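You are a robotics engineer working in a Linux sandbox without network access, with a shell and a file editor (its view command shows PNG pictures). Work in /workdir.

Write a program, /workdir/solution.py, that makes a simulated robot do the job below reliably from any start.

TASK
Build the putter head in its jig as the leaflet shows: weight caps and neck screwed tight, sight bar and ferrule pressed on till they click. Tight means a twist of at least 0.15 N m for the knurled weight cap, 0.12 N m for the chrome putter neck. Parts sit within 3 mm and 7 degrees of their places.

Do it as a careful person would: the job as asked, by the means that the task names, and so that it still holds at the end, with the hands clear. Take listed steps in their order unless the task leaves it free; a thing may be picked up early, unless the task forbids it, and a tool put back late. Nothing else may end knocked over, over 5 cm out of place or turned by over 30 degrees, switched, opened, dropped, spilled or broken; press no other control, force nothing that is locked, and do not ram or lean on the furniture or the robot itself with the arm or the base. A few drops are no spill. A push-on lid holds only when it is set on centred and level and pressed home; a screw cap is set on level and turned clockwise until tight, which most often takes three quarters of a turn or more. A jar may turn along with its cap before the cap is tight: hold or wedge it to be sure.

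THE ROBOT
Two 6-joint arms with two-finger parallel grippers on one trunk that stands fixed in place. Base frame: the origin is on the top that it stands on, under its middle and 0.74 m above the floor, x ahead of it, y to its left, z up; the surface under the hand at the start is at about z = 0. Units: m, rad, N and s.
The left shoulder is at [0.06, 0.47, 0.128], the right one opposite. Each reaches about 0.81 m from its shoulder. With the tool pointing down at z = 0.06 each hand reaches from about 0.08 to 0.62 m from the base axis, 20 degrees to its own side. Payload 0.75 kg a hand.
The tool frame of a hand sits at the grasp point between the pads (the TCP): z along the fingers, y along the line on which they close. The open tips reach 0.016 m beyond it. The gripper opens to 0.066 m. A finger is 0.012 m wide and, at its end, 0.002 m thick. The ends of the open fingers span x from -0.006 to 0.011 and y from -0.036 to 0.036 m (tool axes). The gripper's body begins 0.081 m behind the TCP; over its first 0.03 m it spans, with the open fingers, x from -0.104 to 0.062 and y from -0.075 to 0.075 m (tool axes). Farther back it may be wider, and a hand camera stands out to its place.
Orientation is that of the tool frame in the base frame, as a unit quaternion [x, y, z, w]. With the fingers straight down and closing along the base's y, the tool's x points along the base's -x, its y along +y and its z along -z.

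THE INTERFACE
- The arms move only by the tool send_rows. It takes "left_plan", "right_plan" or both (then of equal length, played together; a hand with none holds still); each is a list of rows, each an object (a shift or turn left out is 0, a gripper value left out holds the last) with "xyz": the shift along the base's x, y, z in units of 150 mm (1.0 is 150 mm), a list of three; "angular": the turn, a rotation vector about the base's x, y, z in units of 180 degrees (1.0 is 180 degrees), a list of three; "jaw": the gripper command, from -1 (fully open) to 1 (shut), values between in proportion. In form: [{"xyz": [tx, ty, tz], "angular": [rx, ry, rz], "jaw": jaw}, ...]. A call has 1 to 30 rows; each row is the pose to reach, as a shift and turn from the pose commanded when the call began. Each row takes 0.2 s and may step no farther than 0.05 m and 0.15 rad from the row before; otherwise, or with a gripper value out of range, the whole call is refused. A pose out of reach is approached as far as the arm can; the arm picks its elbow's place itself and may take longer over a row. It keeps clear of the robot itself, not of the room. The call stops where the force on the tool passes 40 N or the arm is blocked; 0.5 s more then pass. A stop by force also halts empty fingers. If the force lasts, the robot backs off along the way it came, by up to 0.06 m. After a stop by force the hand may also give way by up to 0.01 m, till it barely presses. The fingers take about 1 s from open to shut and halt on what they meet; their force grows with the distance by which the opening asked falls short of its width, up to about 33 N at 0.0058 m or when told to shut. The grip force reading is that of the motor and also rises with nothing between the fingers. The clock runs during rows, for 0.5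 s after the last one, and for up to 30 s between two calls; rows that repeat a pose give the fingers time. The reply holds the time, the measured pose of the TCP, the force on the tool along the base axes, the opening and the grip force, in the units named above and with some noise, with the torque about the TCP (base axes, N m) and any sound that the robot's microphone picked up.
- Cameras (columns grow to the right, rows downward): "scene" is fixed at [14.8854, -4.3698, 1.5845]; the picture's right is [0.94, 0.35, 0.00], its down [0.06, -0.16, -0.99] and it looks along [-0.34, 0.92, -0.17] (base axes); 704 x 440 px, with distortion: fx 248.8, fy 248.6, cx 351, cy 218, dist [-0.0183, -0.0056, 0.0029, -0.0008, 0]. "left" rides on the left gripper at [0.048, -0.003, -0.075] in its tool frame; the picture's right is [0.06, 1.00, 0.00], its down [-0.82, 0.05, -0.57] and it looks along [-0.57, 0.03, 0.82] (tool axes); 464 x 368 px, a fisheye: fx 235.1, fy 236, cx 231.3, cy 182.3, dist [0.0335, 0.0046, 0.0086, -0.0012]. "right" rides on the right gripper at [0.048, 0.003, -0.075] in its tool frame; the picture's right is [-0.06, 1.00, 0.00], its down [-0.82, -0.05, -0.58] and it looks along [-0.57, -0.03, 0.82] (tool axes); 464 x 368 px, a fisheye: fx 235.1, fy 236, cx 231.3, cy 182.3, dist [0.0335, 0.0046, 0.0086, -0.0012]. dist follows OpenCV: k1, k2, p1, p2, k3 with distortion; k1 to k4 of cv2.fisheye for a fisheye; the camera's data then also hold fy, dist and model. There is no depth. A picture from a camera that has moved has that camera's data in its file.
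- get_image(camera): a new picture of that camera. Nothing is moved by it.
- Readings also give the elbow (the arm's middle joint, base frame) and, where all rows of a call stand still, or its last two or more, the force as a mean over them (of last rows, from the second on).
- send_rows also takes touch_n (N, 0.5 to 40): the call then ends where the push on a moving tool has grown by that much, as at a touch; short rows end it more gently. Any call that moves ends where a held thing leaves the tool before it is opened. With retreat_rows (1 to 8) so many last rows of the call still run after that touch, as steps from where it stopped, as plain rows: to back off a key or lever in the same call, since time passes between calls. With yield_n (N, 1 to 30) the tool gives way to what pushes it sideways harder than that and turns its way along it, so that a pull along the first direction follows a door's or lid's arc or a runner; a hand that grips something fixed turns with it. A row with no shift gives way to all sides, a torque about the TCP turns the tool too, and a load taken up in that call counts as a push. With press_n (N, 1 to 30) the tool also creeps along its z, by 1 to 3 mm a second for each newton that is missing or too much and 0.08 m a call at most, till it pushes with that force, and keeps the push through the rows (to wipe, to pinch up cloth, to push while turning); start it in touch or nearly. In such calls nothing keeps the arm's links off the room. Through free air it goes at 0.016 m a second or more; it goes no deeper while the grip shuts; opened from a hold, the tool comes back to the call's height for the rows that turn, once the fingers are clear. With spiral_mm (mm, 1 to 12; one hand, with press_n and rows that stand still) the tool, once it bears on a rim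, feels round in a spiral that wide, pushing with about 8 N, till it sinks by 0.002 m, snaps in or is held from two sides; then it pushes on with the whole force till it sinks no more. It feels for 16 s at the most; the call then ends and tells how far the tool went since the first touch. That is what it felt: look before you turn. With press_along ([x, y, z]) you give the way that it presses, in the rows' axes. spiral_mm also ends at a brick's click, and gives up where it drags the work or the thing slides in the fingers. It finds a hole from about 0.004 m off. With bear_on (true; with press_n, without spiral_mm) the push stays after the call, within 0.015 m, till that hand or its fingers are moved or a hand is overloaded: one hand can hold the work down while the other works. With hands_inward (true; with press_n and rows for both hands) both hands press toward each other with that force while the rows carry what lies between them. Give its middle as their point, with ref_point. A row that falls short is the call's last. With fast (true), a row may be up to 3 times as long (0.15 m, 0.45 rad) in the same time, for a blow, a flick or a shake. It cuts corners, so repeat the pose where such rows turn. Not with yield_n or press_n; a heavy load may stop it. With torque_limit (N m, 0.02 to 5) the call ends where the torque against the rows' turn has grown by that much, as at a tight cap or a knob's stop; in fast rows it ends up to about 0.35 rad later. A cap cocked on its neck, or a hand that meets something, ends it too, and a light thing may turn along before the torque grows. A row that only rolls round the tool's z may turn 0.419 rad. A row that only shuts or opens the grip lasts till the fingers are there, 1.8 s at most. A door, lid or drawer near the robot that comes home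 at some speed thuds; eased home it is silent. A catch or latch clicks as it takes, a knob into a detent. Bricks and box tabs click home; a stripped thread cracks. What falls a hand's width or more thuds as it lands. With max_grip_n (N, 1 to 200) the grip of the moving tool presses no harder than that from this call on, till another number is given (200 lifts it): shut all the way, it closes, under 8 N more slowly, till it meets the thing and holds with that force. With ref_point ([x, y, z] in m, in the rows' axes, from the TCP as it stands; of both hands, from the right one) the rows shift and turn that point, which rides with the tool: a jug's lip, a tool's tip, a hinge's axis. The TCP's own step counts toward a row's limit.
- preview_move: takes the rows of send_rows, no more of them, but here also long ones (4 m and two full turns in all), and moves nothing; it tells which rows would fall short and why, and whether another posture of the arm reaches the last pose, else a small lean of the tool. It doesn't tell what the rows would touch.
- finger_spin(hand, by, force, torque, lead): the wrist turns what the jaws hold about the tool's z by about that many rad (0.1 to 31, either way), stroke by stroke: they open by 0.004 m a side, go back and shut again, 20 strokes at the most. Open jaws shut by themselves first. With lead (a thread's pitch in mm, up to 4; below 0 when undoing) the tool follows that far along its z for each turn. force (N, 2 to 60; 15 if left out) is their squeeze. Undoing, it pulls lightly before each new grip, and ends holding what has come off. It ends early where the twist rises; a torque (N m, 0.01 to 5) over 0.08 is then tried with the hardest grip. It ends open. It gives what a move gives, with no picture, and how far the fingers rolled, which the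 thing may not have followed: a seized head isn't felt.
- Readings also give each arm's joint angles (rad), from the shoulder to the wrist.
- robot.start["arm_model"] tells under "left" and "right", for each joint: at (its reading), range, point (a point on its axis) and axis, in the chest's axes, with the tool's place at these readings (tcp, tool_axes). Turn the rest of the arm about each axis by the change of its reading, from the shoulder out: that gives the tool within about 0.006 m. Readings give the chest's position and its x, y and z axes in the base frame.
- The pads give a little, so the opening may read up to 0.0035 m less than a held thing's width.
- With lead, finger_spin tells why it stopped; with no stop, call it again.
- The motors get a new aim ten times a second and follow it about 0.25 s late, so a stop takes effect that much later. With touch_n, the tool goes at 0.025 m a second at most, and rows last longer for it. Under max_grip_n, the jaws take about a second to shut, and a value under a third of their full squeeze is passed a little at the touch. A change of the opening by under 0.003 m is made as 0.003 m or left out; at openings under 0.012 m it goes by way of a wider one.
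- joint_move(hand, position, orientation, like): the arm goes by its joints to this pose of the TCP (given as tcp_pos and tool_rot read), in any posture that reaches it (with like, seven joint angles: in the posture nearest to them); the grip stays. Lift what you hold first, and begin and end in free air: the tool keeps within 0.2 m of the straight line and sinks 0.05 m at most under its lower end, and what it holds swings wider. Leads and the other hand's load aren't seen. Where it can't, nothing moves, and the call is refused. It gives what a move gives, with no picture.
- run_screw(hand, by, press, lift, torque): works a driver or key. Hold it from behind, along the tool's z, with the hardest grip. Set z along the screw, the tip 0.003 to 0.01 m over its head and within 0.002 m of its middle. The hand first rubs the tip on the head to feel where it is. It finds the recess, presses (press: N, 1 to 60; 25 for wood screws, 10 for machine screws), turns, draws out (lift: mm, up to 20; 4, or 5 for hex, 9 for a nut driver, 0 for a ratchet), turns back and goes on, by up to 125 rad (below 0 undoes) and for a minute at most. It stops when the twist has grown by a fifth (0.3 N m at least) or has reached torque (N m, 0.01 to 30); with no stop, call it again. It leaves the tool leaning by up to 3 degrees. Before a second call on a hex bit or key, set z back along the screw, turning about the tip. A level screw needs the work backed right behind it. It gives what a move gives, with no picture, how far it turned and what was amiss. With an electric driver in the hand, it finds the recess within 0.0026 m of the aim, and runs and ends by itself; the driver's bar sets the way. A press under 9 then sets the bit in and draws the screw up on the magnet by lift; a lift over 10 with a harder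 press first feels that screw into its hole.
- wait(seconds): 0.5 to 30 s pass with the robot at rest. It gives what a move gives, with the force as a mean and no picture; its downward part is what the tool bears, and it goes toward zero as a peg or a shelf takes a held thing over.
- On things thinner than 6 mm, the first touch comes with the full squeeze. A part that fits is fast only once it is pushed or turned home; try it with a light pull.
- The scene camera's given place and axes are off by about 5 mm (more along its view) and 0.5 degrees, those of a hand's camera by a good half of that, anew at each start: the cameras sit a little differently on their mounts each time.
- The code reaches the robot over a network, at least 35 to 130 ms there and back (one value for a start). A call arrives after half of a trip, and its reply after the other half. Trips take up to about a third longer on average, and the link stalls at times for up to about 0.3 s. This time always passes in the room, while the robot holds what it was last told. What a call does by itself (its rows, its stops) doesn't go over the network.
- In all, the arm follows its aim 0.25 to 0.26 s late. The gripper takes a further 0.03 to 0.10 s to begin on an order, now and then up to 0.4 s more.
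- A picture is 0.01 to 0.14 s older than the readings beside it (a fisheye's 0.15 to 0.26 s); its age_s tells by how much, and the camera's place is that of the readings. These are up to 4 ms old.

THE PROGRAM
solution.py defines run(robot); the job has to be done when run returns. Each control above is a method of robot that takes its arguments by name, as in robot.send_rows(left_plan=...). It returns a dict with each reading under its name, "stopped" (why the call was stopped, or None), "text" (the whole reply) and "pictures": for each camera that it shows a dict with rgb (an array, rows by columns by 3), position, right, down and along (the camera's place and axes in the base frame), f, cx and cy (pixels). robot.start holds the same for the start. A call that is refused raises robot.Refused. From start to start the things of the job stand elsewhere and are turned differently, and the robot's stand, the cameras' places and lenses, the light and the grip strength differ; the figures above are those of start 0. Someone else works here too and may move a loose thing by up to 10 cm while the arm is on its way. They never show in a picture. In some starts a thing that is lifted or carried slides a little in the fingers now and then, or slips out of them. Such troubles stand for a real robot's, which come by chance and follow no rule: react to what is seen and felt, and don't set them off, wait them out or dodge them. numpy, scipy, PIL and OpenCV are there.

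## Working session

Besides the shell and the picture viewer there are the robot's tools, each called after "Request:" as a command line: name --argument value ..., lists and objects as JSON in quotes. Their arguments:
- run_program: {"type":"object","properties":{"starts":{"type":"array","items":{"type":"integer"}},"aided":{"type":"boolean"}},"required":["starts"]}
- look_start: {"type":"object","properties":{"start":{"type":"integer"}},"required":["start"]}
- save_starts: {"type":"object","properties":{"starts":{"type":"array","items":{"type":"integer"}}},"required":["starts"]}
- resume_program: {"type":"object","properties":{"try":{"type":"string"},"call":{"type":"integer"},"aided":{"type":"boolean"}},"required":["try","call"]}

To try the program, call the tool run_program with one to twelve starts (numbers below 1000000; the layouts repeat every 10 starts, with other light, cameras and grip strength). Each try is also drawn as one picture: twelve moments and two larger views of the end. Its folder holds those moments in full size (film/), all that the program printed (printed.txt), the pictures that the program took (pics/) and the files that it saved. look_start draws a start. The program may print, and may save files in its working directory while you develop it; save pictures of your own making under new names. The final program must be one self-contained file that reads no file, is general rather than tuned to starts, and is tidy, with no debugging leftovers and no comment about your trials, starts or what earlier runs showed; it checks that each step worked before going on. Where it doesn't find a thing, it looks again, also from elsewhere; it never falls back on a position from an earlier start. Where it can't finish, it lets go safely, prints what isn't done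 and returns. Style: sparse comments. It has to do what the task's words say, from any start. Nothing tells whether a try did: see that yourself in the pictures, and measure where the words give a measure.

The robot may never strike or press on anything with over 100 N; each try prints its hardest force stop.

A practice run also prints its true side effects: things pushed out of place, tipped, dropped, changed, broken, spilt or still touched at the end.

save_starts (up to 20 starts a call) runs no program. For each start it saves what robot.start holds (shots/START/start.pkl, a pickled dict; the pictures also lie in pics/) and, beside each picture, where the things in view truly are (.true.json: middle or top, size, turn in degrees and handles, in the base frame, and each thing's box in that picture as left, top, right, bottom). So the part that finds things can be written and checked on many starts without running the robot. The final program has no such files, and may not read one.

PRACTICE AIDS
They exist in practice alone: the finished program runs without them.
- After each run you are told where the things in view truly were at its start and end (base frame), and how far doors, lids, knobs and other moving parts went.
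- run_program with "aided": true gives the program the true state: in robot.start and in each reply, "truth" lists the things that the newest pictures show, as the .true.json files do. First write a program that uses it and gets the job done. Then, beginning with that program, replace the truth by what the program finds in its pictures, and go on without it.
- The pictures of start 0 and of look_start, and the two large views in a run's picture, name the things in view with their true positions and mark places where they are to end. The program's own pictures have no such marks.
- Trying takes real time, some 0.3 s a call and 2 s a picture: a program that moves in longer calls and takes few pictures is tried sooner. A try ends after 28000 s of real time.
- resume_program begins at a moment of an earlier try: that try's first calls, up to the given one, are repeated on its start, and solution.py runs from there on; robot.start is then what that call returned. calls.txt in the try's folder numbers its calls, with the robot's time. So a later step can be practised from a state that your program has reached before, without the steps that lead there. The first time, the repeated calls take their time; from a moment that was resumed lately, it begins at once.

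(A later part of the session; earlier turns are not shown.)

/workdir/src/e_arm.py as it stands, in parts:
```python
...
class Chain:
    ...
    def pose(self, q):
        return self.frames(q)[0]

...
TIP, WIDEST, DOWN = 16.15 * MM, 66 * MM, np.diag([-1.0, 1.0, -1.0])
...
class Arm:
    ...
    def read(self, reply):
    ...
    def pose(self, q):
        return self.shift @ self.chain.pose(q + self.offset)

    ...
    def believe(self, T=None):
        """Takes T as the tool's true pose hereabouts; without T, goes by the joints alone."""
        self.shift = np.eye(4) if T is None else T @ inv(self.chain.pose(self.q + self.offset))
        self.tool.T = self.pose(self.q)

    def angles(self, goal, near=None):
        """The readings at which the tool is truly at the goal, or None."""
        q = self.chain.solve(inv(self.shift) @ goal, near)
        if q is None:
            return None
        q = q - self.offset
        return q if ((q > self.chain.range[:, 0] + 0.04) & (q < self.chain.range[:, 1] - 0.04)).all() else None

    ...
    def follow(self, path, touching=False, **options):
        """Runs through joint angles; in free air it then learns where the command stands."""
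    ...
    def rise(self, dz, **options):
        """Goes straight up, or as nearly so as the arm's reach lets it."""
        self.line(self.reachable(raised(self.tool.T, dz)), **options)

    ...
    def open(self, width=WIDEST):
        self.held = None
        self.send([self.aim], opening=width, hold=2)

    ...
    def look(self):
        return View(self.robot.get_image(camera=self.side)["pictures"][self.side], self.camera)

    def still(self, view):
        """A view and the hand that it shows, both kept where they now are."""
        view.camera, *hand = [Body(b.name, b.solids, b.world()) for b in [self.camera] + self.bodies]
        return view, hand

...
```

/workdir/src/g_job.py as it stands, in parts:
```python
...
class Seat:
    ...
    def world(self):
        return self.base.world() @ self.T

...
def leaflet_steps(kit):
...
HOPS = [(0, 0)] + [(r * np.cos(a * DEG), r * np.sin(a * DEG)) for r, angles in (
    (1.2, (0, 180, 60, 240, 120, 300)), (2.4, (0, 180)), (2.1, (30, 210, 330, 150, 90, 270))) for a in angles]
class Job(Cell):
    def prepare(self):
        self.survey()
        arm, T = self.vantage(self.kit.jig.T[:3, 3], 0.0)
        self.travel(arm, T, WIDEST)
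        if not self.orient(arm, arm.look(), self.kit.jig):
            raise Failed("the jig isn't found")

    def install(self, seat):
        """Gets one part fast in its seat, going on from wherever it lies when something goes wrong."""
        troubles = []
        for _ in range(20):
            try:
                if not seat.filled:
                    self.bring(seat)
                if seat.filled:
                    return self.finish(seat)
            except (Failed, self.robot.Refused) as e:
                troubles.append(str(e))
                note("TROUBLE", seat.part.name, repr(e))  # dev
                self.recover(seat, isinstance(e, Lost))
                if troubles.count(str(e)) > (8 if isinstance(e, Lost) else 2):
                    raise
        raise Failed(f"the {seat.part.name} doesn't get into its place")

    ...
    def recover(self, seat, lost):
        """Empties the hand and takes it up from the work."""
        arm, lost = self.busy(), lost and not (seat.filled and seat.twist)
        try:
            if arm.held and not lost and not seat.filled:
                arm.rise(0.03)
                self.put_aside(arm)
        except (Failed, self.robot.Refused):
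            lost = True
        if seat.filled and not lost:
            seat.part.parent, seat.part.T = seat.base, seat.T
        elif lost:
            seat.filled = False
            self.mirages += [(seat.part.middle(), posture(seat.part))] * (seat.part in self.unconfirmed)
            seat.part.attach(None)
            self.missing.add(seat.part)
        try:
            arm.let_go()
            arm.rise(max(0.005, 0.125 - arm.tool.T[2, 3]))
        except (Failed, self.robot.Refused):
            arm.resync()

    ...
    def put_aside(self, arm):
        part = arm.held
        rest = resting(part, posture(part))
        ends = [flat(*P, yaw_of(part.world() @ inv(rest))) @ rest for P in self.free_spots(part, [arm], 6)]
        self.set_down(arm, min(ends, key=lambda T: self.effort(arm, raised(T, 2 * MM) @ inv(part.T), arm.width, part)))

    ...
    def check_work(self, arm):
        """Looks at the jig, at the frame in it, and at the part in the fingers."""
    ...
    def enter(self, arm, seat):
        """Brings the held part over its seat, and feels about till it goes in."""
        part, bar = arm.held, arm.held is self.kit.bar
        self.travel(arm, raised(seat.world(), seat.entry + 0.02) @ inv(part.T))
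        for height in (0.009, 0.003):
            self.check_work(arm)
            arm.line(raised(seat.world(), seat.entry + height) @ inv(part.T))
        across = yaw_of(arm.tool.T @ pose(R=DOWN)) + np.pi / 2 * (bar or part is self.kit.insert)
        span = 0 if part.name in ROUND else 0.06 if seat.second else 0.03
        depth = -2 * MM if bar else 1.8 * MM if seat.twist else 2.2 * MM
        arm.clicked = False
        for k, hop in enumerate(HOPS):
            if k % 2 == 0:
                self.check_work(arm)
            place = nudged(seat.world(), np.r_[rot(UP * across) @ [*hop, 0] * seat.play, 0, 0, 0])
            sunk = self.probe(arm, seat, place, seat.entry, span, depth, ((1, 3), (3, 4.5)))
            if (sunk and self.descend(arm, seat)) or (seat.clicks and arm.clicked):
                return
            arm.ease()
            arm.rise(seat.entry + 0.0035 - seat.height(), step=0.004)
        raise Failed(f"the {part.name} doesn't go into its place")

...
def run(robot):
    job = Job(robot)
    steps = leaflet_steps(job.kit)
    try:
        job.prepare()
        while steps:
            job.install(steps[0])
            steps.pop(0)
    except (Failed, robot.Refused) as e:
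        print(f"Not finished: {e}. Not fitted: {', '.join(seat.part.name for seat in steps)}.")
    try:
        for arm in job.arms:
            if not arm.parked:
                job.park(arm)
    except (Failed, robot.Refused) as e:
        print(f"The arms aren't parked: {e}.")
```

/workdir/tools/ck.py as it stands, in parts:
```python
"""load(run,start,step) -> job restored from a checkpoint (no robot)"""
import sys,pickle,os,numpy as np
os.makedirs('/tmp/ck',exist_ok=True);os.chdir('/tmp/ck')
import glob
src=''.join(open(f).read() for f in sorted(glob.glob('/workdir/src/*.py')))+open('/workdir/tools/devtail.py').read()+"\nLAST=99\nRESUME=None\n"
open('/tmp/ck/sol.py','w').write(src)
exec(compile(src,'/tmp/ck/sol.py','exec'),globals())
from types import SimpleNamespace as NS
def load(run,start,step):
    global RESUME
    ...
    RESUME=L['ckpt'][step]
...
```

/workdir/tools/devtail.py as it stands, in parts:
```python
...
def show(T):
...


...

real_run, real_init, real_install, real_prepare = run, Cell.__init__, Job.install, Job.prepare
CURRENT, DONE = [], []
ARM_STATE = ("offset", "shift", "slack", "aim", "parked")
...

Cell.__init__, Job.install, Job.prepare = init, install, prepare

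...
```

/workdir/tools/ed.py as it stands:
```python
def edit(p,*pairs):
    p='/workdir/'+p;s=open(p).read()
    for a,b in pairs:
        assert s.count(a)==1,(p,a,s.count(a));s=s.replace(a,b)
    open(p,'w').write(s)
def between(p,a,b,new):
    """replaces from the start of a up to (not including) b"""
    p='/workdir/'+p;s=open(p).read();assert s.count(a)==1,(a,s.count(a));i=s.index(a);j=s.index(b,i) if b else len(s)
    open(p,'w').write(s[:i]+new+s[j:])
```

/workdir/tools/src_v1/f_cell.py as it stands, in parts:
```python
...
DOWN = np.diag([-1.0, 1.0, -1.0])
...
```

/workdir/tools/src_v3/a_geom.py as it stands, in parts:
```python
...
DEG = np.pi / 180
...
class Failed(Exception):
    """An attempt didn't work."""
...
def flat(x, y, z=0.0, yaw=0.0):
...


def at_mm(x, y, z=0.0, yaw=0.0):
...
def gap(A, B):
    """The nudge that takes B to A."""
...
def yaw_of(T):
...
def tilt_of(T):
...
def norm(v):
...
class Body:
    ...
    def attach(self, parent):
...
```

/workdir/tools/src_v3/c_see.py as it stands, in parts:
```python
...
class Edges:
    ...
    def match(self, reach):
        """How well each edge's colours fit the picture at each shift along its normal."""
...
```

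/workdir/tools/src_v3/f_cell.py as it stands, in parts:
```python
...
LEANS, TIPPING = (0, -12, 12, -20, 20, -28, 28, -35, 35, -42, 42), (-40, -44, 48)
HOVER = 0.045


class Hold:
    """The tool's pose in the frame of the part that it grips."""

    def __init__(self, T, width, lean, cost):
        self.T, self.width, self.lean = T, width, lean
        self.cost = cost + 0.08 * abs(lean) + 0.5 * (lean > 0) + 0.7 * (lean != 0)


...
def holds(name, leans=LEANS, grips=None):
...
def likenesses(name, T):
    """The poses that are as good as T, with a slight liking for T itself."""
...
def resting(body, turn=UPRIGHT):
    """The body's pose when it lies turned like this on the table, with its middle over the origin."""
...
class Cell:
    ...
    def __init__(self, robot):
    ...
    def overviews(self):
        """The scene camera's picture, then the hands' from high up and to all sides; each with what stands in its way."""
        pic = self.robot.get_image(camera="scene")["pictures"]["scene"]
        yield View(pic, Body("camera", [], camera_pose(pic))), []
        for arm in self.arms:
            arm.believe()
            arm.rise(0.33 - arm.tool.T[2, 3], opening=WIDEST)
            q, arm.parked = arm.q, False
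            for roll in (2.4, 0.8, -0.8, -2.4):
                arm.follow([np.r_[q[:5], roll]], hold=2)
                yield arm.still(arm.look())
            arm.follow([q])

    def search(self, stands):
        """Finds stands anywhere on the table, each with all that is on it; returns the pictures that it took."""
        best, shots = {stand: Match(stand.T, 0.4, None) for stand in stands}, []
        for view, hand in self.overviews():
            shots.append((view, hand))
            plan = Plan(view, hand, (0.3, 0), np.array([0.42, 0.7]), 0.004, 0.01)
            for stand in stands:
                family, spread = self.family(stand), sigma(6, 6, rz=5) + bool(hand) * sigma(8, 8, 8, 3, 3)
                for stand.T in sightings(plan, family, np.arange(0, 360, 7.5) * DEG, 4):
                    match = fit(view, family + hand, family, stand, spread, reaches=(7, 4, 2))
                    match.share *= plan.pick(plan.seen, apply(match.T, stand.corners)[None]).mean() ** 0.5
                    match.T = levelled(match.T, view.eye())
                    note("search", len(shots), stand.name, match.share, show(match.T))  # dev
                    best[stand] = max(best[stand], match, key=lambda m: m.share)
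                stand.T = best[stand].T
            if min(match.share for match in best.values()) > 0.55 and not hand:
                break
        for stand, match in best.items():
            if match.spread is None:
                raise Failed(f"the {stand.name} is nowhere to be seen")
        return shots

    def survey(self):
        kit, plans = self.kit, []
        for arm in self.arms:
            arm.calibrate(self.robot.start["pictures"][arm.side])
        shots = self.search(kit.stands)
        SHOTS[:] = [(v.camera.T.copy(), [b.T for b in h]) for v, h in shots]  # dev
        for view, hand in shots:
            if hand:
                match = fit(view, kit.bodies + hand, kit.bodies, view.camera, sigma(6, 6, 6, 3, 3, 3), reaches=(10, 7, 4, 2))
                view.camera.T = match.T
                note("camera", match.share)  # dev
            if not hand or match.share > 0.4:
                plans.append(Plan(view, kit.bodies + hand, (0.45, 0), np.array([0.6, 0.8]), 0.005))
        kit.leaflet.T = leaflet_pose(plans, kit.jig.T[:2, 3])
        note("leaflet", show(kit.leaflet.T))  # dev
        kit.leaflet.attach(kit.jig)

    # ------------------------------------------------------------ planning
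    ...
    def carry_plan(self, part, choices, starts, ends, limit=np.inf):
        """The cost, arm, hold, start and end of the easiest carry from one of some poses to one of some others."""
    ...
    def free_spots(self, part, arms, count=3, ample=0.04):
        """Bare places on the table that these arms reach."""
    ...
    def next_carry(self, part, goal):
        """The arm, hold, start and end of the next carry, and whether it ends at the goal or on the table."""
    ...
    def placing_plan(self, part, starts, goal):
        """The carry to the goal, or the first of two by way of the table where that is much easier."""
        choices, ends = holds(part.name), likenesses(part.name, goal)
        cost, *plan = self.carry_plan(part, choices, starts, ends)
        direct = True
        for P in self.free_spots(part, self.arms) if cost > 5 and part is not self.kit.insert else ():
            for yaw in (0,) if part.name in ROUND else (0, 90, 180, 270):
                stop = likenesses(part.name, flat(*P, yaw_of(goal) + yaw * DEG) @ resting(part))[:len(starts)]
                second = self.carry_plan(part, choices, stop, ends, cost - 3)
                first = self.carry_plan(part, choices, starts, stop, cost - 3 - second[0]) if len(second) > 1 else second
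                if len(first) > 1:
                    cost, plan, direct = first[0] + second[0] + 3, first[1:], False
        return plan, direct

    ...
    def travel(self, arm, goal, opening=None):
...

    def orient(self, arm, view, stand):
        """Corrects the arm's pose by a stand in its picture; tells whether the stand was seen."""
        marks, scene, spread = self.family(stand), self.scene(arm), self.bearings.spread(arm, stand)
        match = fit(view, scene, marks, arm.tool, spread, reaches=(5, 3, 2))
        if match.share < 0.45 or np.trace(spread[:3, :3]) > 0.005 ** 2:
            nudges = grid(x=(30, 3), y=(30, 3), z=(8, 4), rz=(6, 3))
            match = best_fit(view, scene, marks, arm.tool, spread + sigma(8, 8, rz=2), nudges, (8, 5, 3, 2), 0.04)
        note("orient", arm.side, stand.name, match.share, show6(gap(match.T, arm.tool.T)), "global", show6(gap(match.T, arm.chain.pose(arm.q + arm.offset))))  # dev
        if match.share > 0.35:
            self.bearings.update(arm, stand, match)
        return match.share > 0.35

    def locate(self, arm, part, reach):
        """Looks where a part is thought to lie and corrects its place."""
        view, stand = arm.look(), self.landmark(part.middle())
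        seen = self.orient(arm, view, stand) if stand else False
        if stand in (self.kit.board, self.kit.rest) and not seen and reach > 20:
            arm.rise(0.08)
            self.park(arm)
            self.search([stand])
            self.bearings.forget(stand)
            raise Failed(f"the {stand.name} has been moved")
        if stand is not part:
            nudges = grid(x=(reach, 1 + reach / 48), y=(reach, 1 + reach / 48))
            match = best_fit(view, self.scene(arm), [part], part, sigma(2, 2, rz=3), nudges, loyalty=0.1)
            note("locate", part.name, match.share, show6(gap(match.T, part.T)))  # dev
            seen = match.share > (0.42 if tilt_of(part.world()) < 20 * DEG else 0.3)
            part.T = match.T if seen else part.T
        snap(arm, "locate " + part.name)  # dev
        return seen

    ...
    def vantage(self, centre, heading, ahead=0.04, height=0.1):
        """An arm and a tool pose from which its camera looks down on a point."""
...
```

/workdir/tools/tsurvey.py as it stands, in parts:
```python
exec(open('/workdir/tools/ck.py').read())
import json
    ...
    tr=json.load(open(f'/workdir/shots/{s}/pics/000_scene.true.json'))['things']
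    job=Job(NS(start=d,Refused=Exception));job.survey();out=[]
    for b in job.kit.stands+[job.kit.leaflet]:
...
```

View /workdir/view/a.png

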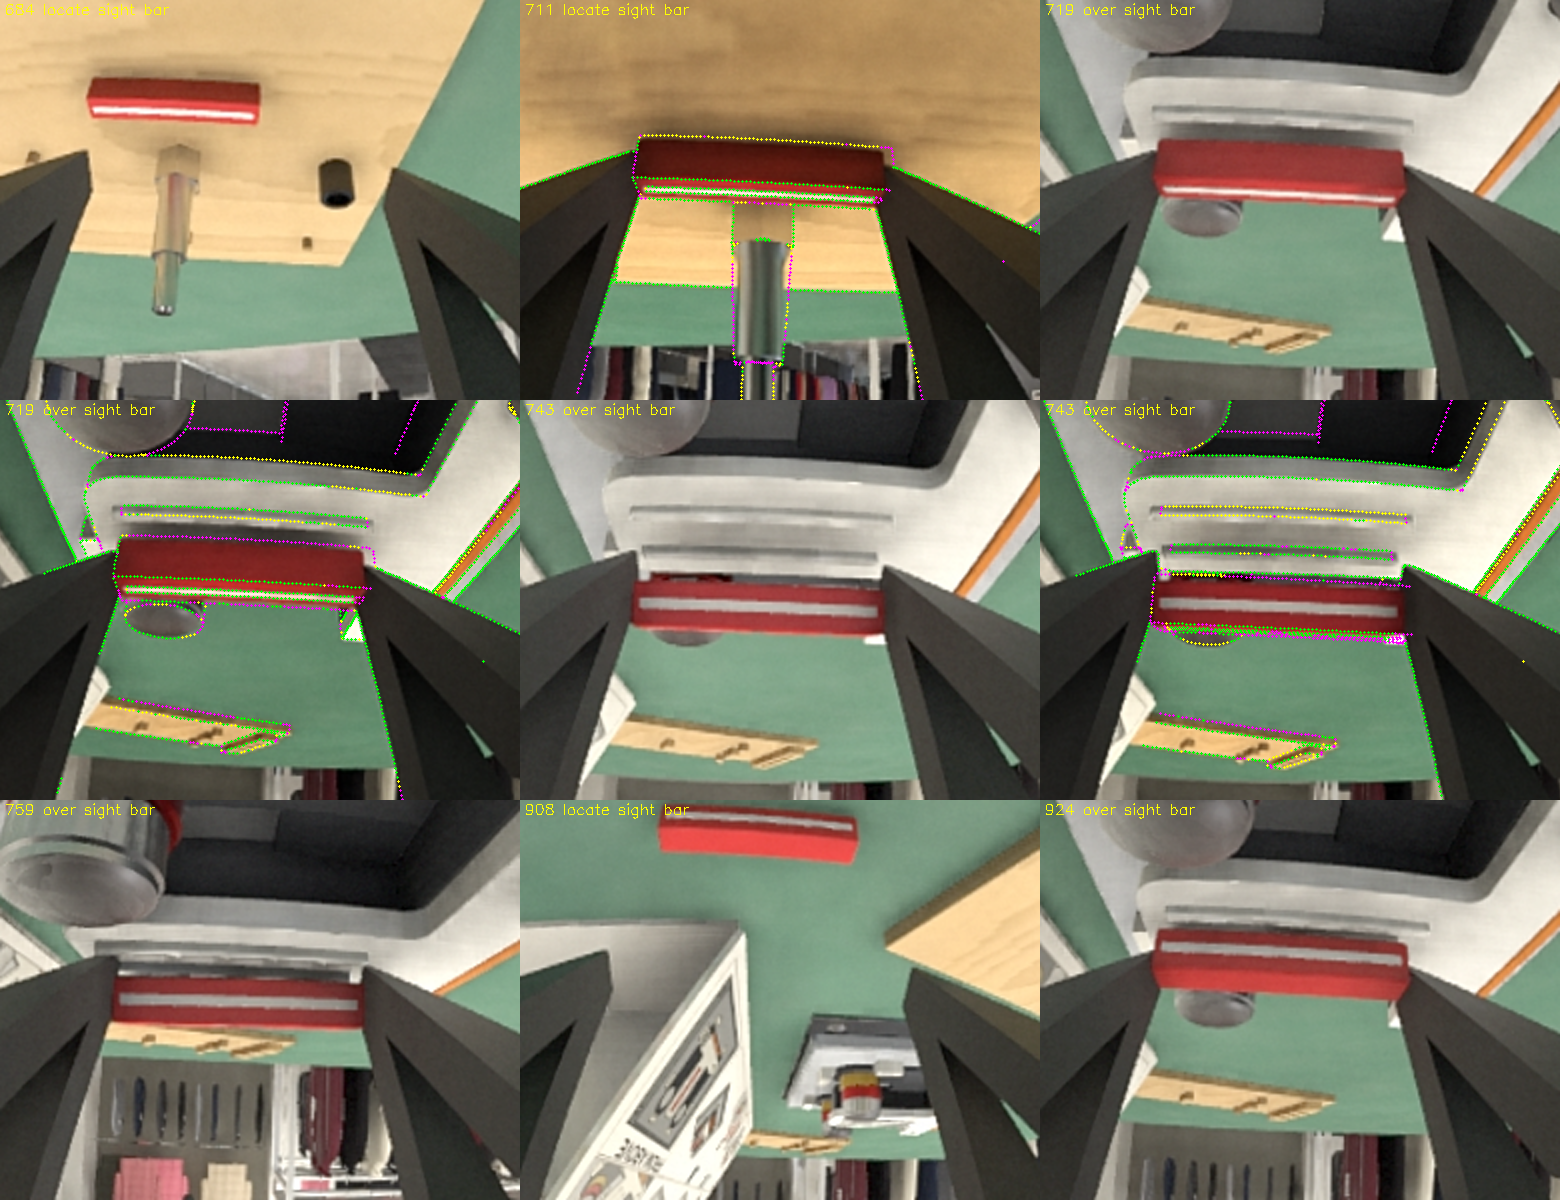

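```bash
cd /workdir && cat > tools/stats.py <<'E'
"""stats.py RUN [RUN..]: shares and swings by part"""
import sys,re,glob,collections,numpy as np
L=collections.defaultdict(list);H=collections.defaultdict(list);S=collections.defaultdict(list);P=collections.defaultdict(list);T=collections.Counter();RB=[];TW=collections.defaultdict(list)
for f in sum((sorted(glob.glob(f'/workdir/runs/{int(r):03d}_start*/notes.txt')) for r in sys.argv[1:]),[]):
    k=0;swing=0;name=None;bad=False;pr=0
    for l in list(open(f))+['#0 === STEP 99 end']:
        if '=== STEP' in l:
            if name and not bad: S[name].append(abs(swing));P[name].append(pr)
            name=l.split(None,4)[4].strip();k=0;swing=0;bad=False;pr=0
        if 'TROUBLE' in l: bad=True;T[f.split('/')[-2][1:]+' '+l.split(None,2)[2].strip()[:80]]+=1
        if 'PROBE' in l: pr+=1
        if 'rolled back' in l: RB.append([float(x) for x in re.search(r'\[(.*?)\]',l)[1].split()])
        if 'TIGHT' in l: TW[name].append(float(l.split()[2]))
        if bad: continue
        m=re.match(r'#\d+ locate (\D+) ([\d.]+) \[',l)
        if m: L[name,min(k,2)].append(float(m[2]));k+=1
        m=re.match(r'#\d+ hold (\D+) ([\d.]+) \[(.*?)\]',l)
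        if m: H[name].append(float(m[2]));swing+=float(m[3].split()[5])
q=lambda a:'%.2f/%.2f/%.2f'%tuple(np.percentile(a,[0,10,50])) if len(a) else '-'
for n in S: print(f'{n:12s} locate',*[q(L[n,k]) for k in range(3)],'hold',q(H[n]),'swing max %.1f'%max(S[n]),'probes',np.bincount(P[n]))
if RB: print('rolled back z',np.percentile(np.array(RB)[:,2],[0,10,50,100]))
for n in TW: print(n,'tight',np.percentile(TW[n],[0,10,50,100]))
for t,c in T.items(): print(c,t)
E
python3 tools/stats.py 17 19
```

```text
frame        locate - - - hold 0.40/0.43/0.65 swing max 0.6 probes [ 0 22]
damper       locate 0.15/0.80/0.83 0.78/0.78/0.81 0.53/0.57/0.62 hold 0.44/0.54/0.66 swing max 2.6 probes [ 0 22]
face insert  locate 0.67/0.75/0.85 0.74/0.76/0.82 0.56/0.60/0.67 hold 0.61/0.65/0.71 swing max 2.0 probes [ 0 22  0  1]
brass ring   locate 0.52/0.58/0.68 0.58/0.60/0.70 0.49/0.53/0.62 hold 0.45/0.52/0.60 swing max 0.3 probes [ 0 46]
red ring     locate 0.58/0.64/0.70 0.62/0.69/0.74 0.58/0.62/0.67 hold 0.49/0.55/0.62 swing max 0.4 probes [ 0 45  1]
weight cap   locate 0.52/0.63/0.71 0.59/0.65/0.70 0.42/0.53/0.62 hold 0.44/0.57/0.65 swing max 0.2 probes [ 0 42  0  3  0  1]
crown plate  locate 0.65/0.73/0.82 0.61/0.71/0.80 0.56/0.64/0.76 hold 0.51/0.70/0.81 swing max 1.2 probes [ 0  0 18]
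sight bar    locate 0.46/0.67/0.72 0.47/0.62/0.71 0.62/0.67/0.72 hold 0.60/0.70/0.79 swing max 3.1 probes [ 0 21]
neck         locate 0.57/0.59/0.62 0.55/0.57/0.62 0.36/0.47/0.60 hold 0.32/0.47/0.60 swing max 6.8 probes [ 0 17  0  1  1]
ferrule      locate 0.69/0.73/0.82 0.66/0.70/0.79 0.50/0.59/0.72 hold 0.47/0.52/0.65 swing max 0.1 probes [ 0 20]
rolled back z [ 5.02   6.708  8.31  11.69 ]
weight cap tight [0.23 0.26 0.29 0.37]
neck tight [0.23 0.26 0.29 0.41]
1 17_start100 neck Failed('the right arm was stopped')
1 17_start101 crown plate Lost("the fingers don't get round the crown plate")
1 17_start102 neck Failed('the right arm was stopped')
9 17_start102 neck Lost("the neck isn't where it was")
1 17_start110 neck Failed('the right arm was stopped')
1 17_start110 ferrule Lost('the ferrule slipped out of the fingers')
1 19_start200 crown plate Lost('the crown plate slipped out of the fingers')
1 19_start200 crown plate Lost("the crown plate isn't where it was")
1 19_start200 sight bar Lost("the fingers don't get round the sight bar")
3 19_start200 sight bar Failed("the sight bar doesn't go into its place")
1 19_start200 sight bar Failed("the left arm can't reach")
1 19_start203 crown plate Lost('the crown plate slipped out of the fingers')
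1 19_start204 damper Lost("the damper isn't where it was")
1 19_start205 crown plate Lost('the crown plate slipped out of the fingers')
3 19_start206 frame Failed("the frame doesn't go into its place")
2 19_start207 frame Lost("the fingers don't get round the frame")
1 19_start207 frame Lost('the frame slipped out of the fingers')
1 19_start210 sight bar Lost("the fingers don't get round the sight bar")
1 19_start212 crown plate Lost("the crown plate isn't where it was")
```

```bash
cd /workdir && for s in 200 203 205 212; do echo == $s; awk '/STEP 9/,/STEP 10/' runs/019_start$s/notes.txt | grep -v "steer\|route\|rank\| frame \|orient" | cut -c1-150 | head -19; done; echo == 207; awk '/STEP 0/,/STEP 1 /' runs/019_start207/notes.txt | grep -v "route\|rank" | cut -c1-130 | head -34
```

```text
== 200
#583 === STEP 9 crown plate
#583 plan crown plate (0, 0) right lean 0 w 34.00 True (320.5 -483.2 33.4 y-23.8 t0.0) (383.4 -119.0 51.1 y0.2 t0.0)
#586 locate crown plate 0.82 [0.02 0.03 -0.00 | 0.00 0.00 0.02]
#588 locate crown plate 0.80 [0.00 0.07 -0.00 | 0.00 0.00 -0.01]
#592 shut 32.80 [-1.3 -0.9  0.3]
#593 locate crown plate 0.73 [-0.10 0.11 0.00 | 0.00 0.00 -0.06]
#593  in hand vs plan [0.26 0.11 0.02 | -0.56 -0.30 -0.25]
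#597 hold crown plate 0.76 [-0.24 -0.04 0.15 | 0.09 0.84 0.04] 32.80
#598 REPLY send_rows stopped in row 4 (right hand): the held thing left the tool; the commanded pose is now the measured one | stopped in row 4 (right
#598 TROUBLE crown plate Lost('the crown plate slipped out of the fingers')
#606 find crown plate 0.28 (0, 0) (401.1 -118.0 41.5 y94.0 t0.0)
#612 find crown plate 0.60 (0, 0) (404.1 -114.2 40.7 y94.3 t2.3)
#612 plan crown plate (0, 0) right lean 0 w 34.00 False (371.3 -117.0 56.8 y4.3 t2.3) (482.7 -340.0 17.3 y0.0 t0.0)
#614 locate crown plate 0.41 [-1.84 -1.17 0.00 | 0.00 0.00 -4.10]
#614 TROUBLE crown plate Lost("the crown plate isn't where it was")
#621 find crown plate 0.29 (0, 0) (400.5 -118.0 41.5 y94.1 t0.0)
#627 find crown plate 0.37 (0, 0) (403.8 -114.0 40.7 y94.5 t2.5)
#632 find crown plate 0.56 (0, 0) (404.5 -116.9 45.6 y89.5 t8.7)
#632 plan crown plate (0, 0) right lean 0 w 34.00 False (370.2 -117.9 58.7 y-0.5 t8.7) (482.7 -340.0 17.3 y0.0 t0.0)
== 203
#508 === STEP 9 crown plate
#508 plan crown plate (0, 0) left lean 0 w 34.00 False (175.4 219.9 33.4 y-176.1 t0.0) (200.0 46.3 17.1 y-89.9 t0.0)
#514 locate crown plate 0.75 [-0.01 0.06 -0.00 | 0.00 0.00 -0.01]
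#516 locate crown plate 0.71 [0.07 0.08 -0.00 | -0.00 0.00 0.08]
#519 shut 32.70 [-0.3  0.5  3.7]
#520 locate crown plate 0.77 [-0.19 0.06 -0.00 | -0.00 0.00 -0.13]
#520  in hand vs plan [0.14 0.09 -0.68 | -0.76 -0.18 0.03]
#524 hold crown plate 0.75 [-0.01 -0.16 0.06 | 0.08 0.30 0.05] 32.70
#526 set down [-0.93 0.13 0.10 | -0.25 0.12 -0.13]
#529 plan crown plate (0, 0) right lean 0 w 34.00 True (199.1 51.8 17.1 y90.1 t0.0) (278.9 -128.4 51.1 y0.0 t0.0)
#541 shut 32.70 [-1.6 -5.4 -0.7]
#542  in hand vs plan [-0.73 -0.09 -0.38 | 0.14 -0.13 -0.07]
#545 REPLY send_rows stopped in row 14 (right hand): the held thing left the tool; the commanded pose is now the measured one | stopped in row 14 (rig
#545 TROUBLE crown plate Lost('the crown plate slipped out of the fingers')
#553 find crown plate 1.10 (0, 0) (233.6 -45.0 21.9 y-66.0 t24.3)
#553 plan crown plate (0, 0) right lean 0 w 34.00 False (258.4 -28.2 32.3 y24.0 t24.3) (80.0 -228.3 17.1 y90.0 t0.0)
#556 locate crown plate 0.81 [0.03 0.09 -0.00 | -0.00 -0.00 0.14]
#558 locate crown plate 0.79 [0.04 0.03 0.00 | -0.00 -0.00 0.01]
#562 shut 32.70 [0.7 1.3 0. ]
== 205
#517 === STEP 9 crown plate
#517 plan crown plate (0, 0) left lean 0 w 34.00 False (360.1 132.4 33.4 y-169.6 t0.0) (159.8 66.3 17.1 y-90.8 t0.0)
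#523 locate crown plate 0.72 [-0.02 0.22 -0.00 | -0.00 0.00 0.02]
#525 locate crown plate 0.61 [-0.05 0.22 -0.00 | -0.00 0.00 -0.05]
#531 shut 32.90 [ 0.4 -0.5 -0.1]
#532 locate crown plate 0.66 [0.10 0.07 -0.00 | -0.00 -0.00 0.10]
#532  in hand vs plan [0.06 0.30 -0.52 | -0.21 -0.00 -0.36]
#537 hold crown plate 0.67 [-0.09 -0.14 2.25 | 0.02 -0.59 0.21] 32.90
#539 set down [0.76 -1.01 -1.09 | 0.34 0.05 0.20]
#542 plan crown plate (0, 0) right lean 0 w 34.00 True (160.6 70.7 17.1 y89.2 t0.0) (281.9 -130.0 51.1 y-0.7 t0.0)
#553 shut 32.90 [1.6 9.1 2.6]
#554  in hand vs plan [0.12 -0.45 0.95 | 0.34 -0.01 -0.43]
#557 REPLY send_rows stopped in row 7 (right hand): the held thing left the tool; the commanded pose is now the measured one | stopped in row 7 (right
#557 TROUBLE crown plate Lost('the crown plate slipped out of the fingers')
#565 find crown plate 1.18 (0, 0) (189.6 7.8 0.0 y-23.4 t0.0)
#565 plan crown plate (0, 0) right lean 0 w 34.00 True (200.2 32.3 17.2 y66.6 t0.0) (282.3 -129.8 51.1 y-0.7 t0.0)
#574 shut 32.90 [ 0.2 -2.8  0.1]
#575  in hand vs plan [-0.29 -0.36 -0.01 | -0.28 -0.02 -0.22]
#579 hold crown plate 0.79 [0.12 -0.07 0.03 | -0.05 -0.12 0.05] 32.90
== 212
#481 === STEP 9 crown plate
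#481 plan crown plate (0, 0) left lean 0 w 34.00 False (181.0 227.8 33.4 y-153.1 t0.0) (199.8 46.3 17.1 y-90.8 t0.0)
#486 locate crown plate 0.80 [-0.03 0.09 -0.00 | 0.00 0.00 0.01]
#488 locate crown plate 0.73 [-0.01 0.04 -0.00 | 0.00 0.00 -0.01]
#491 shut 32.90 [-1.1 -2.3  8.2]
#492 locate crown plate 0.72 [-0.10 0.02 -0.00 | 0.00 0.00 -0.07]
#492  in hand vs plan [0.70 0.15 -0.54 | -0.51 -0.07 -0.29]
#496 hold crown plate 0.70 [0.05 -0.15 0.23 | 0.05 0.37 0.06] 32.90
#498 set down [0.32 0.26 0.32 | 0.05 -0.06 -0.08]
#501 plan crown plate (0, 0) right lean 0 w 34.00 True (200.2 52.0 17.1 y89.2 t0.0) (231.6 -127.8 51.1 y-0.5 t0.0)
#505 TROUBLE crown plate Lost("the crown plate isn't where it was")
#511 find crown plate 1.15 (0, 0) (142.7 38.9 0.0 y-1.8 t0.0)
#511 plan crown plate (0, 0) right lean 0 w 34.00 True (143.5 65.6 17.2 y88.2 t0.0) (231.6 -127.8 51.1 y-0.5 t0.0)
#523 shut 32.90 [-1.2  2.1  0.3]
#524  in hand vs plan [0.25 -0.20 -0.07 | 0.12 -0.02 -0.09]
#528 hold crown plate 0.74 [0.09 -0.14 -0.00 | -0.08 -0.07 -0.01] 32.90
#530 hold crown plate 0.75 [0.03 -0.01 -0.08 | -0.04 0.01 -0.03] 32.90
#532 hold crown plate 0.76 [-0.00 -0.02 0.05 | -0.05 -0.03 -0.01] 32.90
#544 PROBE crown plate [0.00 0.00 0.00 | 0.00 0.00 0.00] -> [-0.16 -1.30 -4.54 | -0.68 0.52 -0.06] [-2.1 -1.7  0.2]
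== 207
#4 === STEP 0 frame
#4 plan frame (0, 0) right lean 0 w 13.60 True (281.0 62.2 23.1 y1.5 t0.0) (276.2 -130.2 37.1 y-0.2 t0.0)
#6 orient right frame 0.56 [-0.49 -0.81 -0.75 | -0.05 0.20 0.44] global [-0.49 -0.81 -0.75 | -0.05 0.20 0.44]
#8 orient right frame 0.55 [1.24 2.36 3.71 | 0.35 -0.19 -0.13] global [1.21 2.34 3.48 | 0.32 -0.10 -0.12]
#14  steer 4 4 [-2.74  0.24  0.  ] 1.57 [-0.31  0.06  0.25]
#14 TROUBLE frame Lost("the fingers don't get round the frame")
#21 find frame 0.93 (0, 0) (288.5 64.4 0.0 y-88.6 t0.0)
#21 plan frame (0, 0) right lean 0 w 13.60 True (273.8 64.1 23.2 y-178.6 t0.0) (270.3 -130.4 37.1 y179.9 t0.0)
#23 orient right frame 0.56 [-0.19 1.43 -1.68 | -0.05 0.06 0.21] global [-0.19 1.43 -1.68 | -0.05 0.06 0.21]
#25 orient right frame 0.58 [0.22 -0.25 -0.41 | -0.12 0.13 -0.06] global [0.20 -0.24 -1.60 | -0.15 0.17 -0.06]
#33  steer 6 4 [-0.26 -2.2   0.  ] 1.20 [-0.96  0.1   0.05]
#33 TROUBLE frame Lost("the fingers don't get round the frame")
#41 find frame 0.68 (0, 0) (289.3 62.1 -0.0 y-85.9 t0.0)
#41 plan frame (0, 0) right lean 12 w 13.60 True (276.6 61.2 24.4 y4.1 t12.0) (272.4 -130.0 38.4 y-0.1 t12.0)
#45 orient right frame 0.58 [-0.93 -2.32 -0.77 | -0.06 0.03 2.90] global [-0.93 -2.32 -0.77 | -0.06 0.03 2.90]
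#47 orient right frame 0.55 [0.03 0.40 0.50 | -0.03 0.06 -0.02] global [-0.06 0.43 -0.13 | -0.04 0.08 -0.01]
#50  steer 1 0 [-0.36  0.47  0.  ] -0.95 [-0.07  0.11  0.18]
#51 shut 13.30 [ 1.   5.3 -0.2]
#52 orient right frame 0.62 [0.06 0.51 -1.01 | -0.13 0.04 0.09] global [0.01 0.71 -1.11 | -0.16 0.11 0.08]
#52  in hand vs plan [-0.39 0.07 -1.93 | -0.14 -0.02 -0.07]
#56 orient right jig 0.56 [0.51 -0.74 -0.18 | -0.02 0.02 -0.13] global [0.51 -0.74 -0.18 | -0.02 0.02 -0.13]
#56 hold frame 0.60 [-0.14 0.00 -0.06 | -0.04 -0.21 -0.01] 13.30
#58 orient right jig 0.57 [0.49 0.04 -0.15 | -0.15 0.02 0.09] global [0.72 -0.28 -0.25 | -0.17 0.03 0.02]
#58 hold frame 0.49 [0.11 -0.01 0.03 | -0.02 0.14 -0.00] 13.30
#59 REPLY send_rows stopped in row 3 (right hand): the held thing left the tool; the commanded pose is now the measured one | stop
#59 TROUBLE frame Lost('the frame slipped out of the fingers')
#64 orient right jig 0.61 [-1.00 0.25 0.46 | 0.05 -0.05 -0.08] global [-0.51 0.25 0.25 | -0.10 -0.02 -0.07]
#67 orient right jig 0.63 [1.23 -0.99 -0.22 | 0.13 0.00 0.02] global [0.85 -0.82 -0.01 | 0.05 -0.02 -0.03]
#67 find frame 1.48 (0, 0) (284.5 -130.3 14.0 y-89.8 t0.0)
#69 orient right jig 0.80 [-0.14 0.53 0.28 | -0.18 -0.06 0.10] global [0.54 -0.12 0.27 | -0.14 -0.08 0.07]
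#69  frame 0.74 (0.1 5.0 14.0 y0.0 t0.0)
#69 PROUD frame 0.74 [0.11 0.05 0.06 | 0.09 -0.01 0.03]
#69 === STEP 1 damper
```

```bash
cd /workdir && python3 - <<'E'
import sys; sys.path.insert(0,'tools')
from ed import edit,between
between('src/f_cell.py',"        for arm in self.arms:\n            arm.believe()\n            arm.rise(0.33","    def search(self",
'''        for arm in self.arms:
            arm.believe()
            arm.rise(LOOKOUT - arm.tool.T[2, 3], opening=WIDEST)
            arm.follow([arm.angles(pose((0.33, arm.chain.shoulder[1], LOOKOUT), DOWN))])
        for arm in self.arms:
            aside, arm.parked = arm.q, False
            q = arm.angles(pose((0.3, 0.4 * arm.chain.shoulder[1], LOOKOUT), DOWN))
            for roll in (2.4, 0.8, -0.8, -2.4):
                arm.follow([np.r_[q[:5], roll]], hold=2)
                yield arm.still(arm.look())
            arm.follow([aside])

''')
edit('src/f_cell.py',
("HOVER = 0.045\n","HOVER, LOOKOUT = 0.045, 0.33\n"),
("""        kit.leaflet.attach(kit.jig)
""","""        arm, T = self.vantage(kit.jig.T[:3, 3], 0.0)
        self.travel(arm, T, WIDEST)
        view, ways = arm.look(), []
        for kit.jig.T in (kit.jig.T, kit.jig.T @ at_mm(0, 0, 0, 180)):
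            ways.append((self.bearing(arm, view, kit.jig).share, kit.jig.T))
        note("ways", [w[0] for w in ways])  # dev
        kit.jig.T = max(ways, key=lambda way: way[0])[1]
        kit.leaflet.attach(kit.jig)
        if not self.orient(arm, view, kit.jig):
            raise Failed("the jig isn't found")
"""),
("""    def survey(self):
""","""    def survey(self):
        \"\"\"Finds everything, and makes sure from close by which way round the jig stands.\"\"\"
"""),
("""    def orient(self, arm, view, stand):
        \"\"\"Corrects the arm's pose by a stand in its picture; tells whether the stand was seen.\"\"\"
""","""    def bearing(self, arm, view, stand):
        \"\"\"The tool's pose as told by a stand in its picture.\"\"\"
"""),
("""(8, 5, 3, 2), 0.04)
""","""(8, 5, 3, 2), 0.04)
        return match

    def orient(self, arm, view, stand):
        \"\"\"Corrects the arm's pose by a stand in its picture; tells whether the stand was seen.\"\"\"
        match = self.bearing(arm, view, stand)
"""),
("""            seen = match.share > (0.42 if tilt_of(part.world()) < 20 * DEG else 0.3)
""","""            far = norm(gap(match.T, part.T)[:3]) > 0.012
            seen = match.share > (0.42 if tilt_of(part.world()) < 20 * DEG else 0.3) + 0.15 * far
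"""),
("""        choices, ends = holds(part.name), likenesses(part.name, goal)
        cost, *plan = self.carry_plan(part, choices, starts, ends)
""","""        choices, ends = holds(part.name), likenesses(part.name, goal)
        steady = [hold for hold in choices if part is not self.kit.bar or abs(hold.lean) < 15]
        cost, *plan = self.carry_plan(part, steady, starts, ends)
"""),
("second = self.carry_plan(part, choices, stop, ends, cost - 3)","second = self.carry_plan(part, steady, stop, ends, cost - 3)"),
)
between('src/g_job.py',"    def prepare(self):","    def install(","")
edit('src/g_job.py',
("job.prepare()","job.survey()"),
("""                self.put_aside(arm)
""","""                self.put_aside(arm)
                self.missing.add(seat.part)
"""),
("""        arm.clicked = False
        for k, hop in enumerate(HOPS):
            if k % 2 == 0:
                self.check_work(arm)
""","""        arm.clicked, taken = False, part.T
        for k, hop in enumerate(HOPS):
            if k % 2 == 0:
                self.check_work(arm)
            if norm(gap(part.T, taken)[3:]) > 10 * DEG:
                raise Failed(f"the {part.name} has turned in the fingers")
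"""))
edit('tools/devtail.py',("Job.install, Job.prepare\n","Job.install, Job.survey\n"),("Job.install, Job.prepare = ","Job.install, Job.survey = "))
edit('tools/ck.py',("job.prepare()","job.survey()"))
E
cat > /tmp/t.py <<'E'
exec(open('/workdir/tools/ck.py').read())
def note(*a):
    if a[0]=='plan': print(*a)
for r,s in ((19,200),(19,210),(17,0),(19,201),(19,209)):
    job,L=load(r,s,10);seat=leaflet_steps(job.kit)[10]
    for k in range(3):
        t=time.time();arm,hold,start,end,direct=job.next_carry(seat.part,seat.world())
        if direct: break
        seat.part.parent,seat.part.T=None,end
    print(round(time.time()-t,1))
E
python3 /tmp/t.py
```

```text
plan sight bar (0, 0) left lean 0 w 10.0 False (401.7 197.7 29.1 y-115.1 t0.0) (262.7 120.0 21.1 y-0.0 t0.0)
plan sight bar (0, 0) left lean 0 w 10.0 False (262.7 120.0 21.1 y-0.0 t0.0) (262.7 120.0 21.1 y-0.0 t0.0)
plan sight bar (0, 0) left lean 0 w 10.0 False (262.7 120.0 21.1 y-0.0 t0.0) (262.7 120.0 21.1 y-0.0 t0.0)
0.8
plan sight bar (0, 0) left lean 0 w 54.0 False (405.7 198.1 29.1 y-25.1 t0.0) (262.7 100.0 21.1 y0.1 t0.0)
plan sight bar (0, 0) right lean 12 w 10.0 True (260.0 99.3 22.4 y90.1 t12.0) (358.8 -119.5 62.4 y0.1 t12.0)
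0.5
plan sight bar (0, 0) left lean 0 w 10.0 False (404.5 201.5 29.1 y65.2 t0.0) (302.7 20.0 21.1 y0.0 t0.0)
plan sight bar (0, 0) right lean 12 w 10.0 True (299.3 20.0 22.4 y0.0 t12.0) (359.0 -119.6 62.4 y0.0 t12.0)
0.6
plan sight bar (0, 0) right lean 0 w 10.0 True (374.8 -467.6 29.1 y83.1 t0.0) (301.0 -127.8 61.1 y-0.2 t0.0)
0.0
plan sight bar (0, 0) right lean 0 w 10.0 True (321.5 -447.0 29.1 y84.2 t0.0) (300.2 -130.9 61.1 y-0.4 t0.0)
0.0
```

```bash
cd /workdir && python3 - <<'E'
import sys; sys.path.insert(0,'tools')
from ed import edit,between
edit('src/f_cell.py',
("""        steady = [hold for hold in choices if part is not self.kit.bar or abs(hold.lean) < 15]
""","""        shaky = 0.25 * (part is self.kit.bar)  # pressed at a slant, it rolls in the fingers
        steady = [Hold(hold.T, hold.width, hold.lean, hold.extra + shaky * max(0, abs(hold.lean) - 12)) for hold in choices]
"""),
("""    def __init__(self, T, width, lean, cost):
        self.T, self.width, self.lean = T, width, lean
        self.cost = cost + 0.08""","""    def __init__(self, T, width, lean, extra):
        self.T, self.width, self.lean, self.extra = T, width, lean, extra
        self.cost = extra + 0.08"""))
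E
cat > /tmp/t.py <<'E'
exec(open('/workdir/tools/ck.py').read())
def note(*a):
    if a[0]=='plan': print(*a)
for r,s in ((19,200),(19,210),(17,0),(17,100),(17,110)):
    job,L=load(r,s,10);seat=leaflet_steps(job.kit)[10];part=seat.part
    print(s,show(job.kit.leaflet.world()))
    ends=likenesses(part.name,seat.world())
    for P in job.free_spots(part,job.arms,7):
        o=[]
        for yaw in (0,90,180,270):
            stop=likenesses(part.name,flat(*P,yaw_of(seat.world())+yaw*DEG)@resting(part))
            c=job.carry_plan(part,holds(part.name),stop,ends);f=job.carry_plan(part,holds(part.name),likenesses(part.name,part.world()),stop)
            o.append('%.1f+%.1f(%s %s)'%(f[0],c[0],c[1].side[0],c[2].lean) if len(c)>1 else '-')
        print('  ',P,*o[:2])
    for k in range(3):
        t=time.time();arm,hold,start,end,direct=job.next_carry(seat.part,seat.world())
        if direct: break
        seat.part.parent,seat.part.T=None,end
E
python3 /tmp/t.py
```

```text
200 (174.4 -164.7 0.0 y92.8 t0.0)
   [0.14 0.1  0.  ] 6.3+7.5(l -28) -
   [0.2 0.1 0. ] 5.1+6.4(l 35) -
   [0.26 0.1  0.  ] 2.2+6.1(l 35) 2.2+7.0(l -28)
   [0.1  0.14 0.  ] - 2.5+7.7(l -35)
   [0.16 0.16 0.  ] 1.6+6.2(l 35) 1.7+6.3(l -35)
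   [0.22 0.16 0.  ] 1.5+6.2(l 35) 1.6+6.4(l -35)
   [0.06 0.18 0.  ] - 1.3+6.3(l -35)
plan sight bar (0, 0) left lean 28 w 54.0 True (398.1 202.4 30.9 y-25.1 t28.0) (359.1 -114.4 62.9 y-89.5 t28.0)
210 (170.5 -165.6 0.0 y92.0 t0.0)
   [0.14 0.1  0.  ] 6.3+7.5(l -28) -
   [0.2 0.1 0. ] 5.1+6.3(l 35) -
   [0.26 0.1  0.  ] 2.0+6.1(l 35) 2.1+7.0(l -28)
   [0.1  0.14 0.  ] - 2.5+7.6(l -35)
   [0.16 0.16 0.  ] 1.6+6.2(l 35) 1.7+6.3(l -35)
   [0.22 0.16 0.  ] 1.5+6.2(l 35) 1.6+6.4(l -35)
   [0.06 0.18 0.  ] - 1.3+6.3(l -35)
plan sight bar (0, 0) left lean 28 w 54.0 True (398.5 201.5 30.9 y-25.1 t28.0) (359.5 -114.3 62.9 y-89.9 t28.0)
0 (165.5 -158.1 0.0 y94.1 t0.0)
   [0.3  0.02 0.  ] 1.5+6.1(r 12) 1.5+5.8(r 20)
   [0.14 0.1  0.  ] 6.6+7.5(l -28) -
   [0.2 0.1 0. ] 5.1+6.6(l -35) -
   [0.1  0.14 0.  ] - 3.3+8.9(l -35)
   [0.26 0.1  0.  ] 3.0+6.1(l 35) 3.1+7.1(l -28)
   [0.16 0.16 0.  ] 1.7+6.2(l 35) 1.8+6.3(l -35)
   [0.22 0.16 0.  ] 1.7+6.2(l 35) 1.7+6.4(l -35)
plan sight bar (0, 0) left lean 28 w 54.0 True (398.7 201.3 30.9 y-24.8 t28.0) (359.7 -114.4 62.9 y-90.0 t28.0)
100 (174.4 -167.6 0.0 y92.4 t0.0)
   [0.14 0.1  0.  ] 6.3+7.5(l -28) -
   [0.2 0.1 0. ] 5.1+6.2(l 35) -
   [0.26 0.1  0.  ] 2.1+6.1(l 35) 2.1+7.1(l -28)
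   [0.1  0.14 0.  ] - 2.3+7.4(l -35)
   [0.16 0.16 0.  ] 1.6+6.2(l 35) 1.7+6.3(l -35)
   [0.22 0.16 0.  ] 1.5+6.2(l 35) 1.6+6.4(l -35)
   [0.06 0.18 0.  ] - 1.3+6.3(l -35)
plan sight bar (0, 0) left lean 28 w 54.0 True (398.8 202.1 30.9 y-25.2 t28.0) (360.4 -114.0 62.9 y-90.1 t28.0)
110 (168.5 -167.3 0.0 y93.5 t0.0)
   [0.3  0.02 0.  ] 1.6+6.3(r 12) 1.6+6.0(r 20)
   [0.14 0.1  0.  ] 6.3+7.6(l -28) -
   [0.2 0.1 0. ] 4.5+6.3(l 35) -
   [0.26 0.1  0.  ] 2.0+6.1(l 35) 2.1+7.1(l -28)
   [0.1  0.14 0.  ] - 2.3+7.5(l -35)
   [0.16 0.16 0.  ] 1.6+6.2(l 35) 1.7+6.3(l -35)
   [0.22 0.16 0.  ] 1.5+6.2(l 35) 1.6+6.4(l -35)
plan sight bar (0, 0) left lean 28 w 54.0 True (398.2 200.7 30.9 y-24.8 t28.0) (360.1 -114.4 62.9 y-89.8 t28.0)
```

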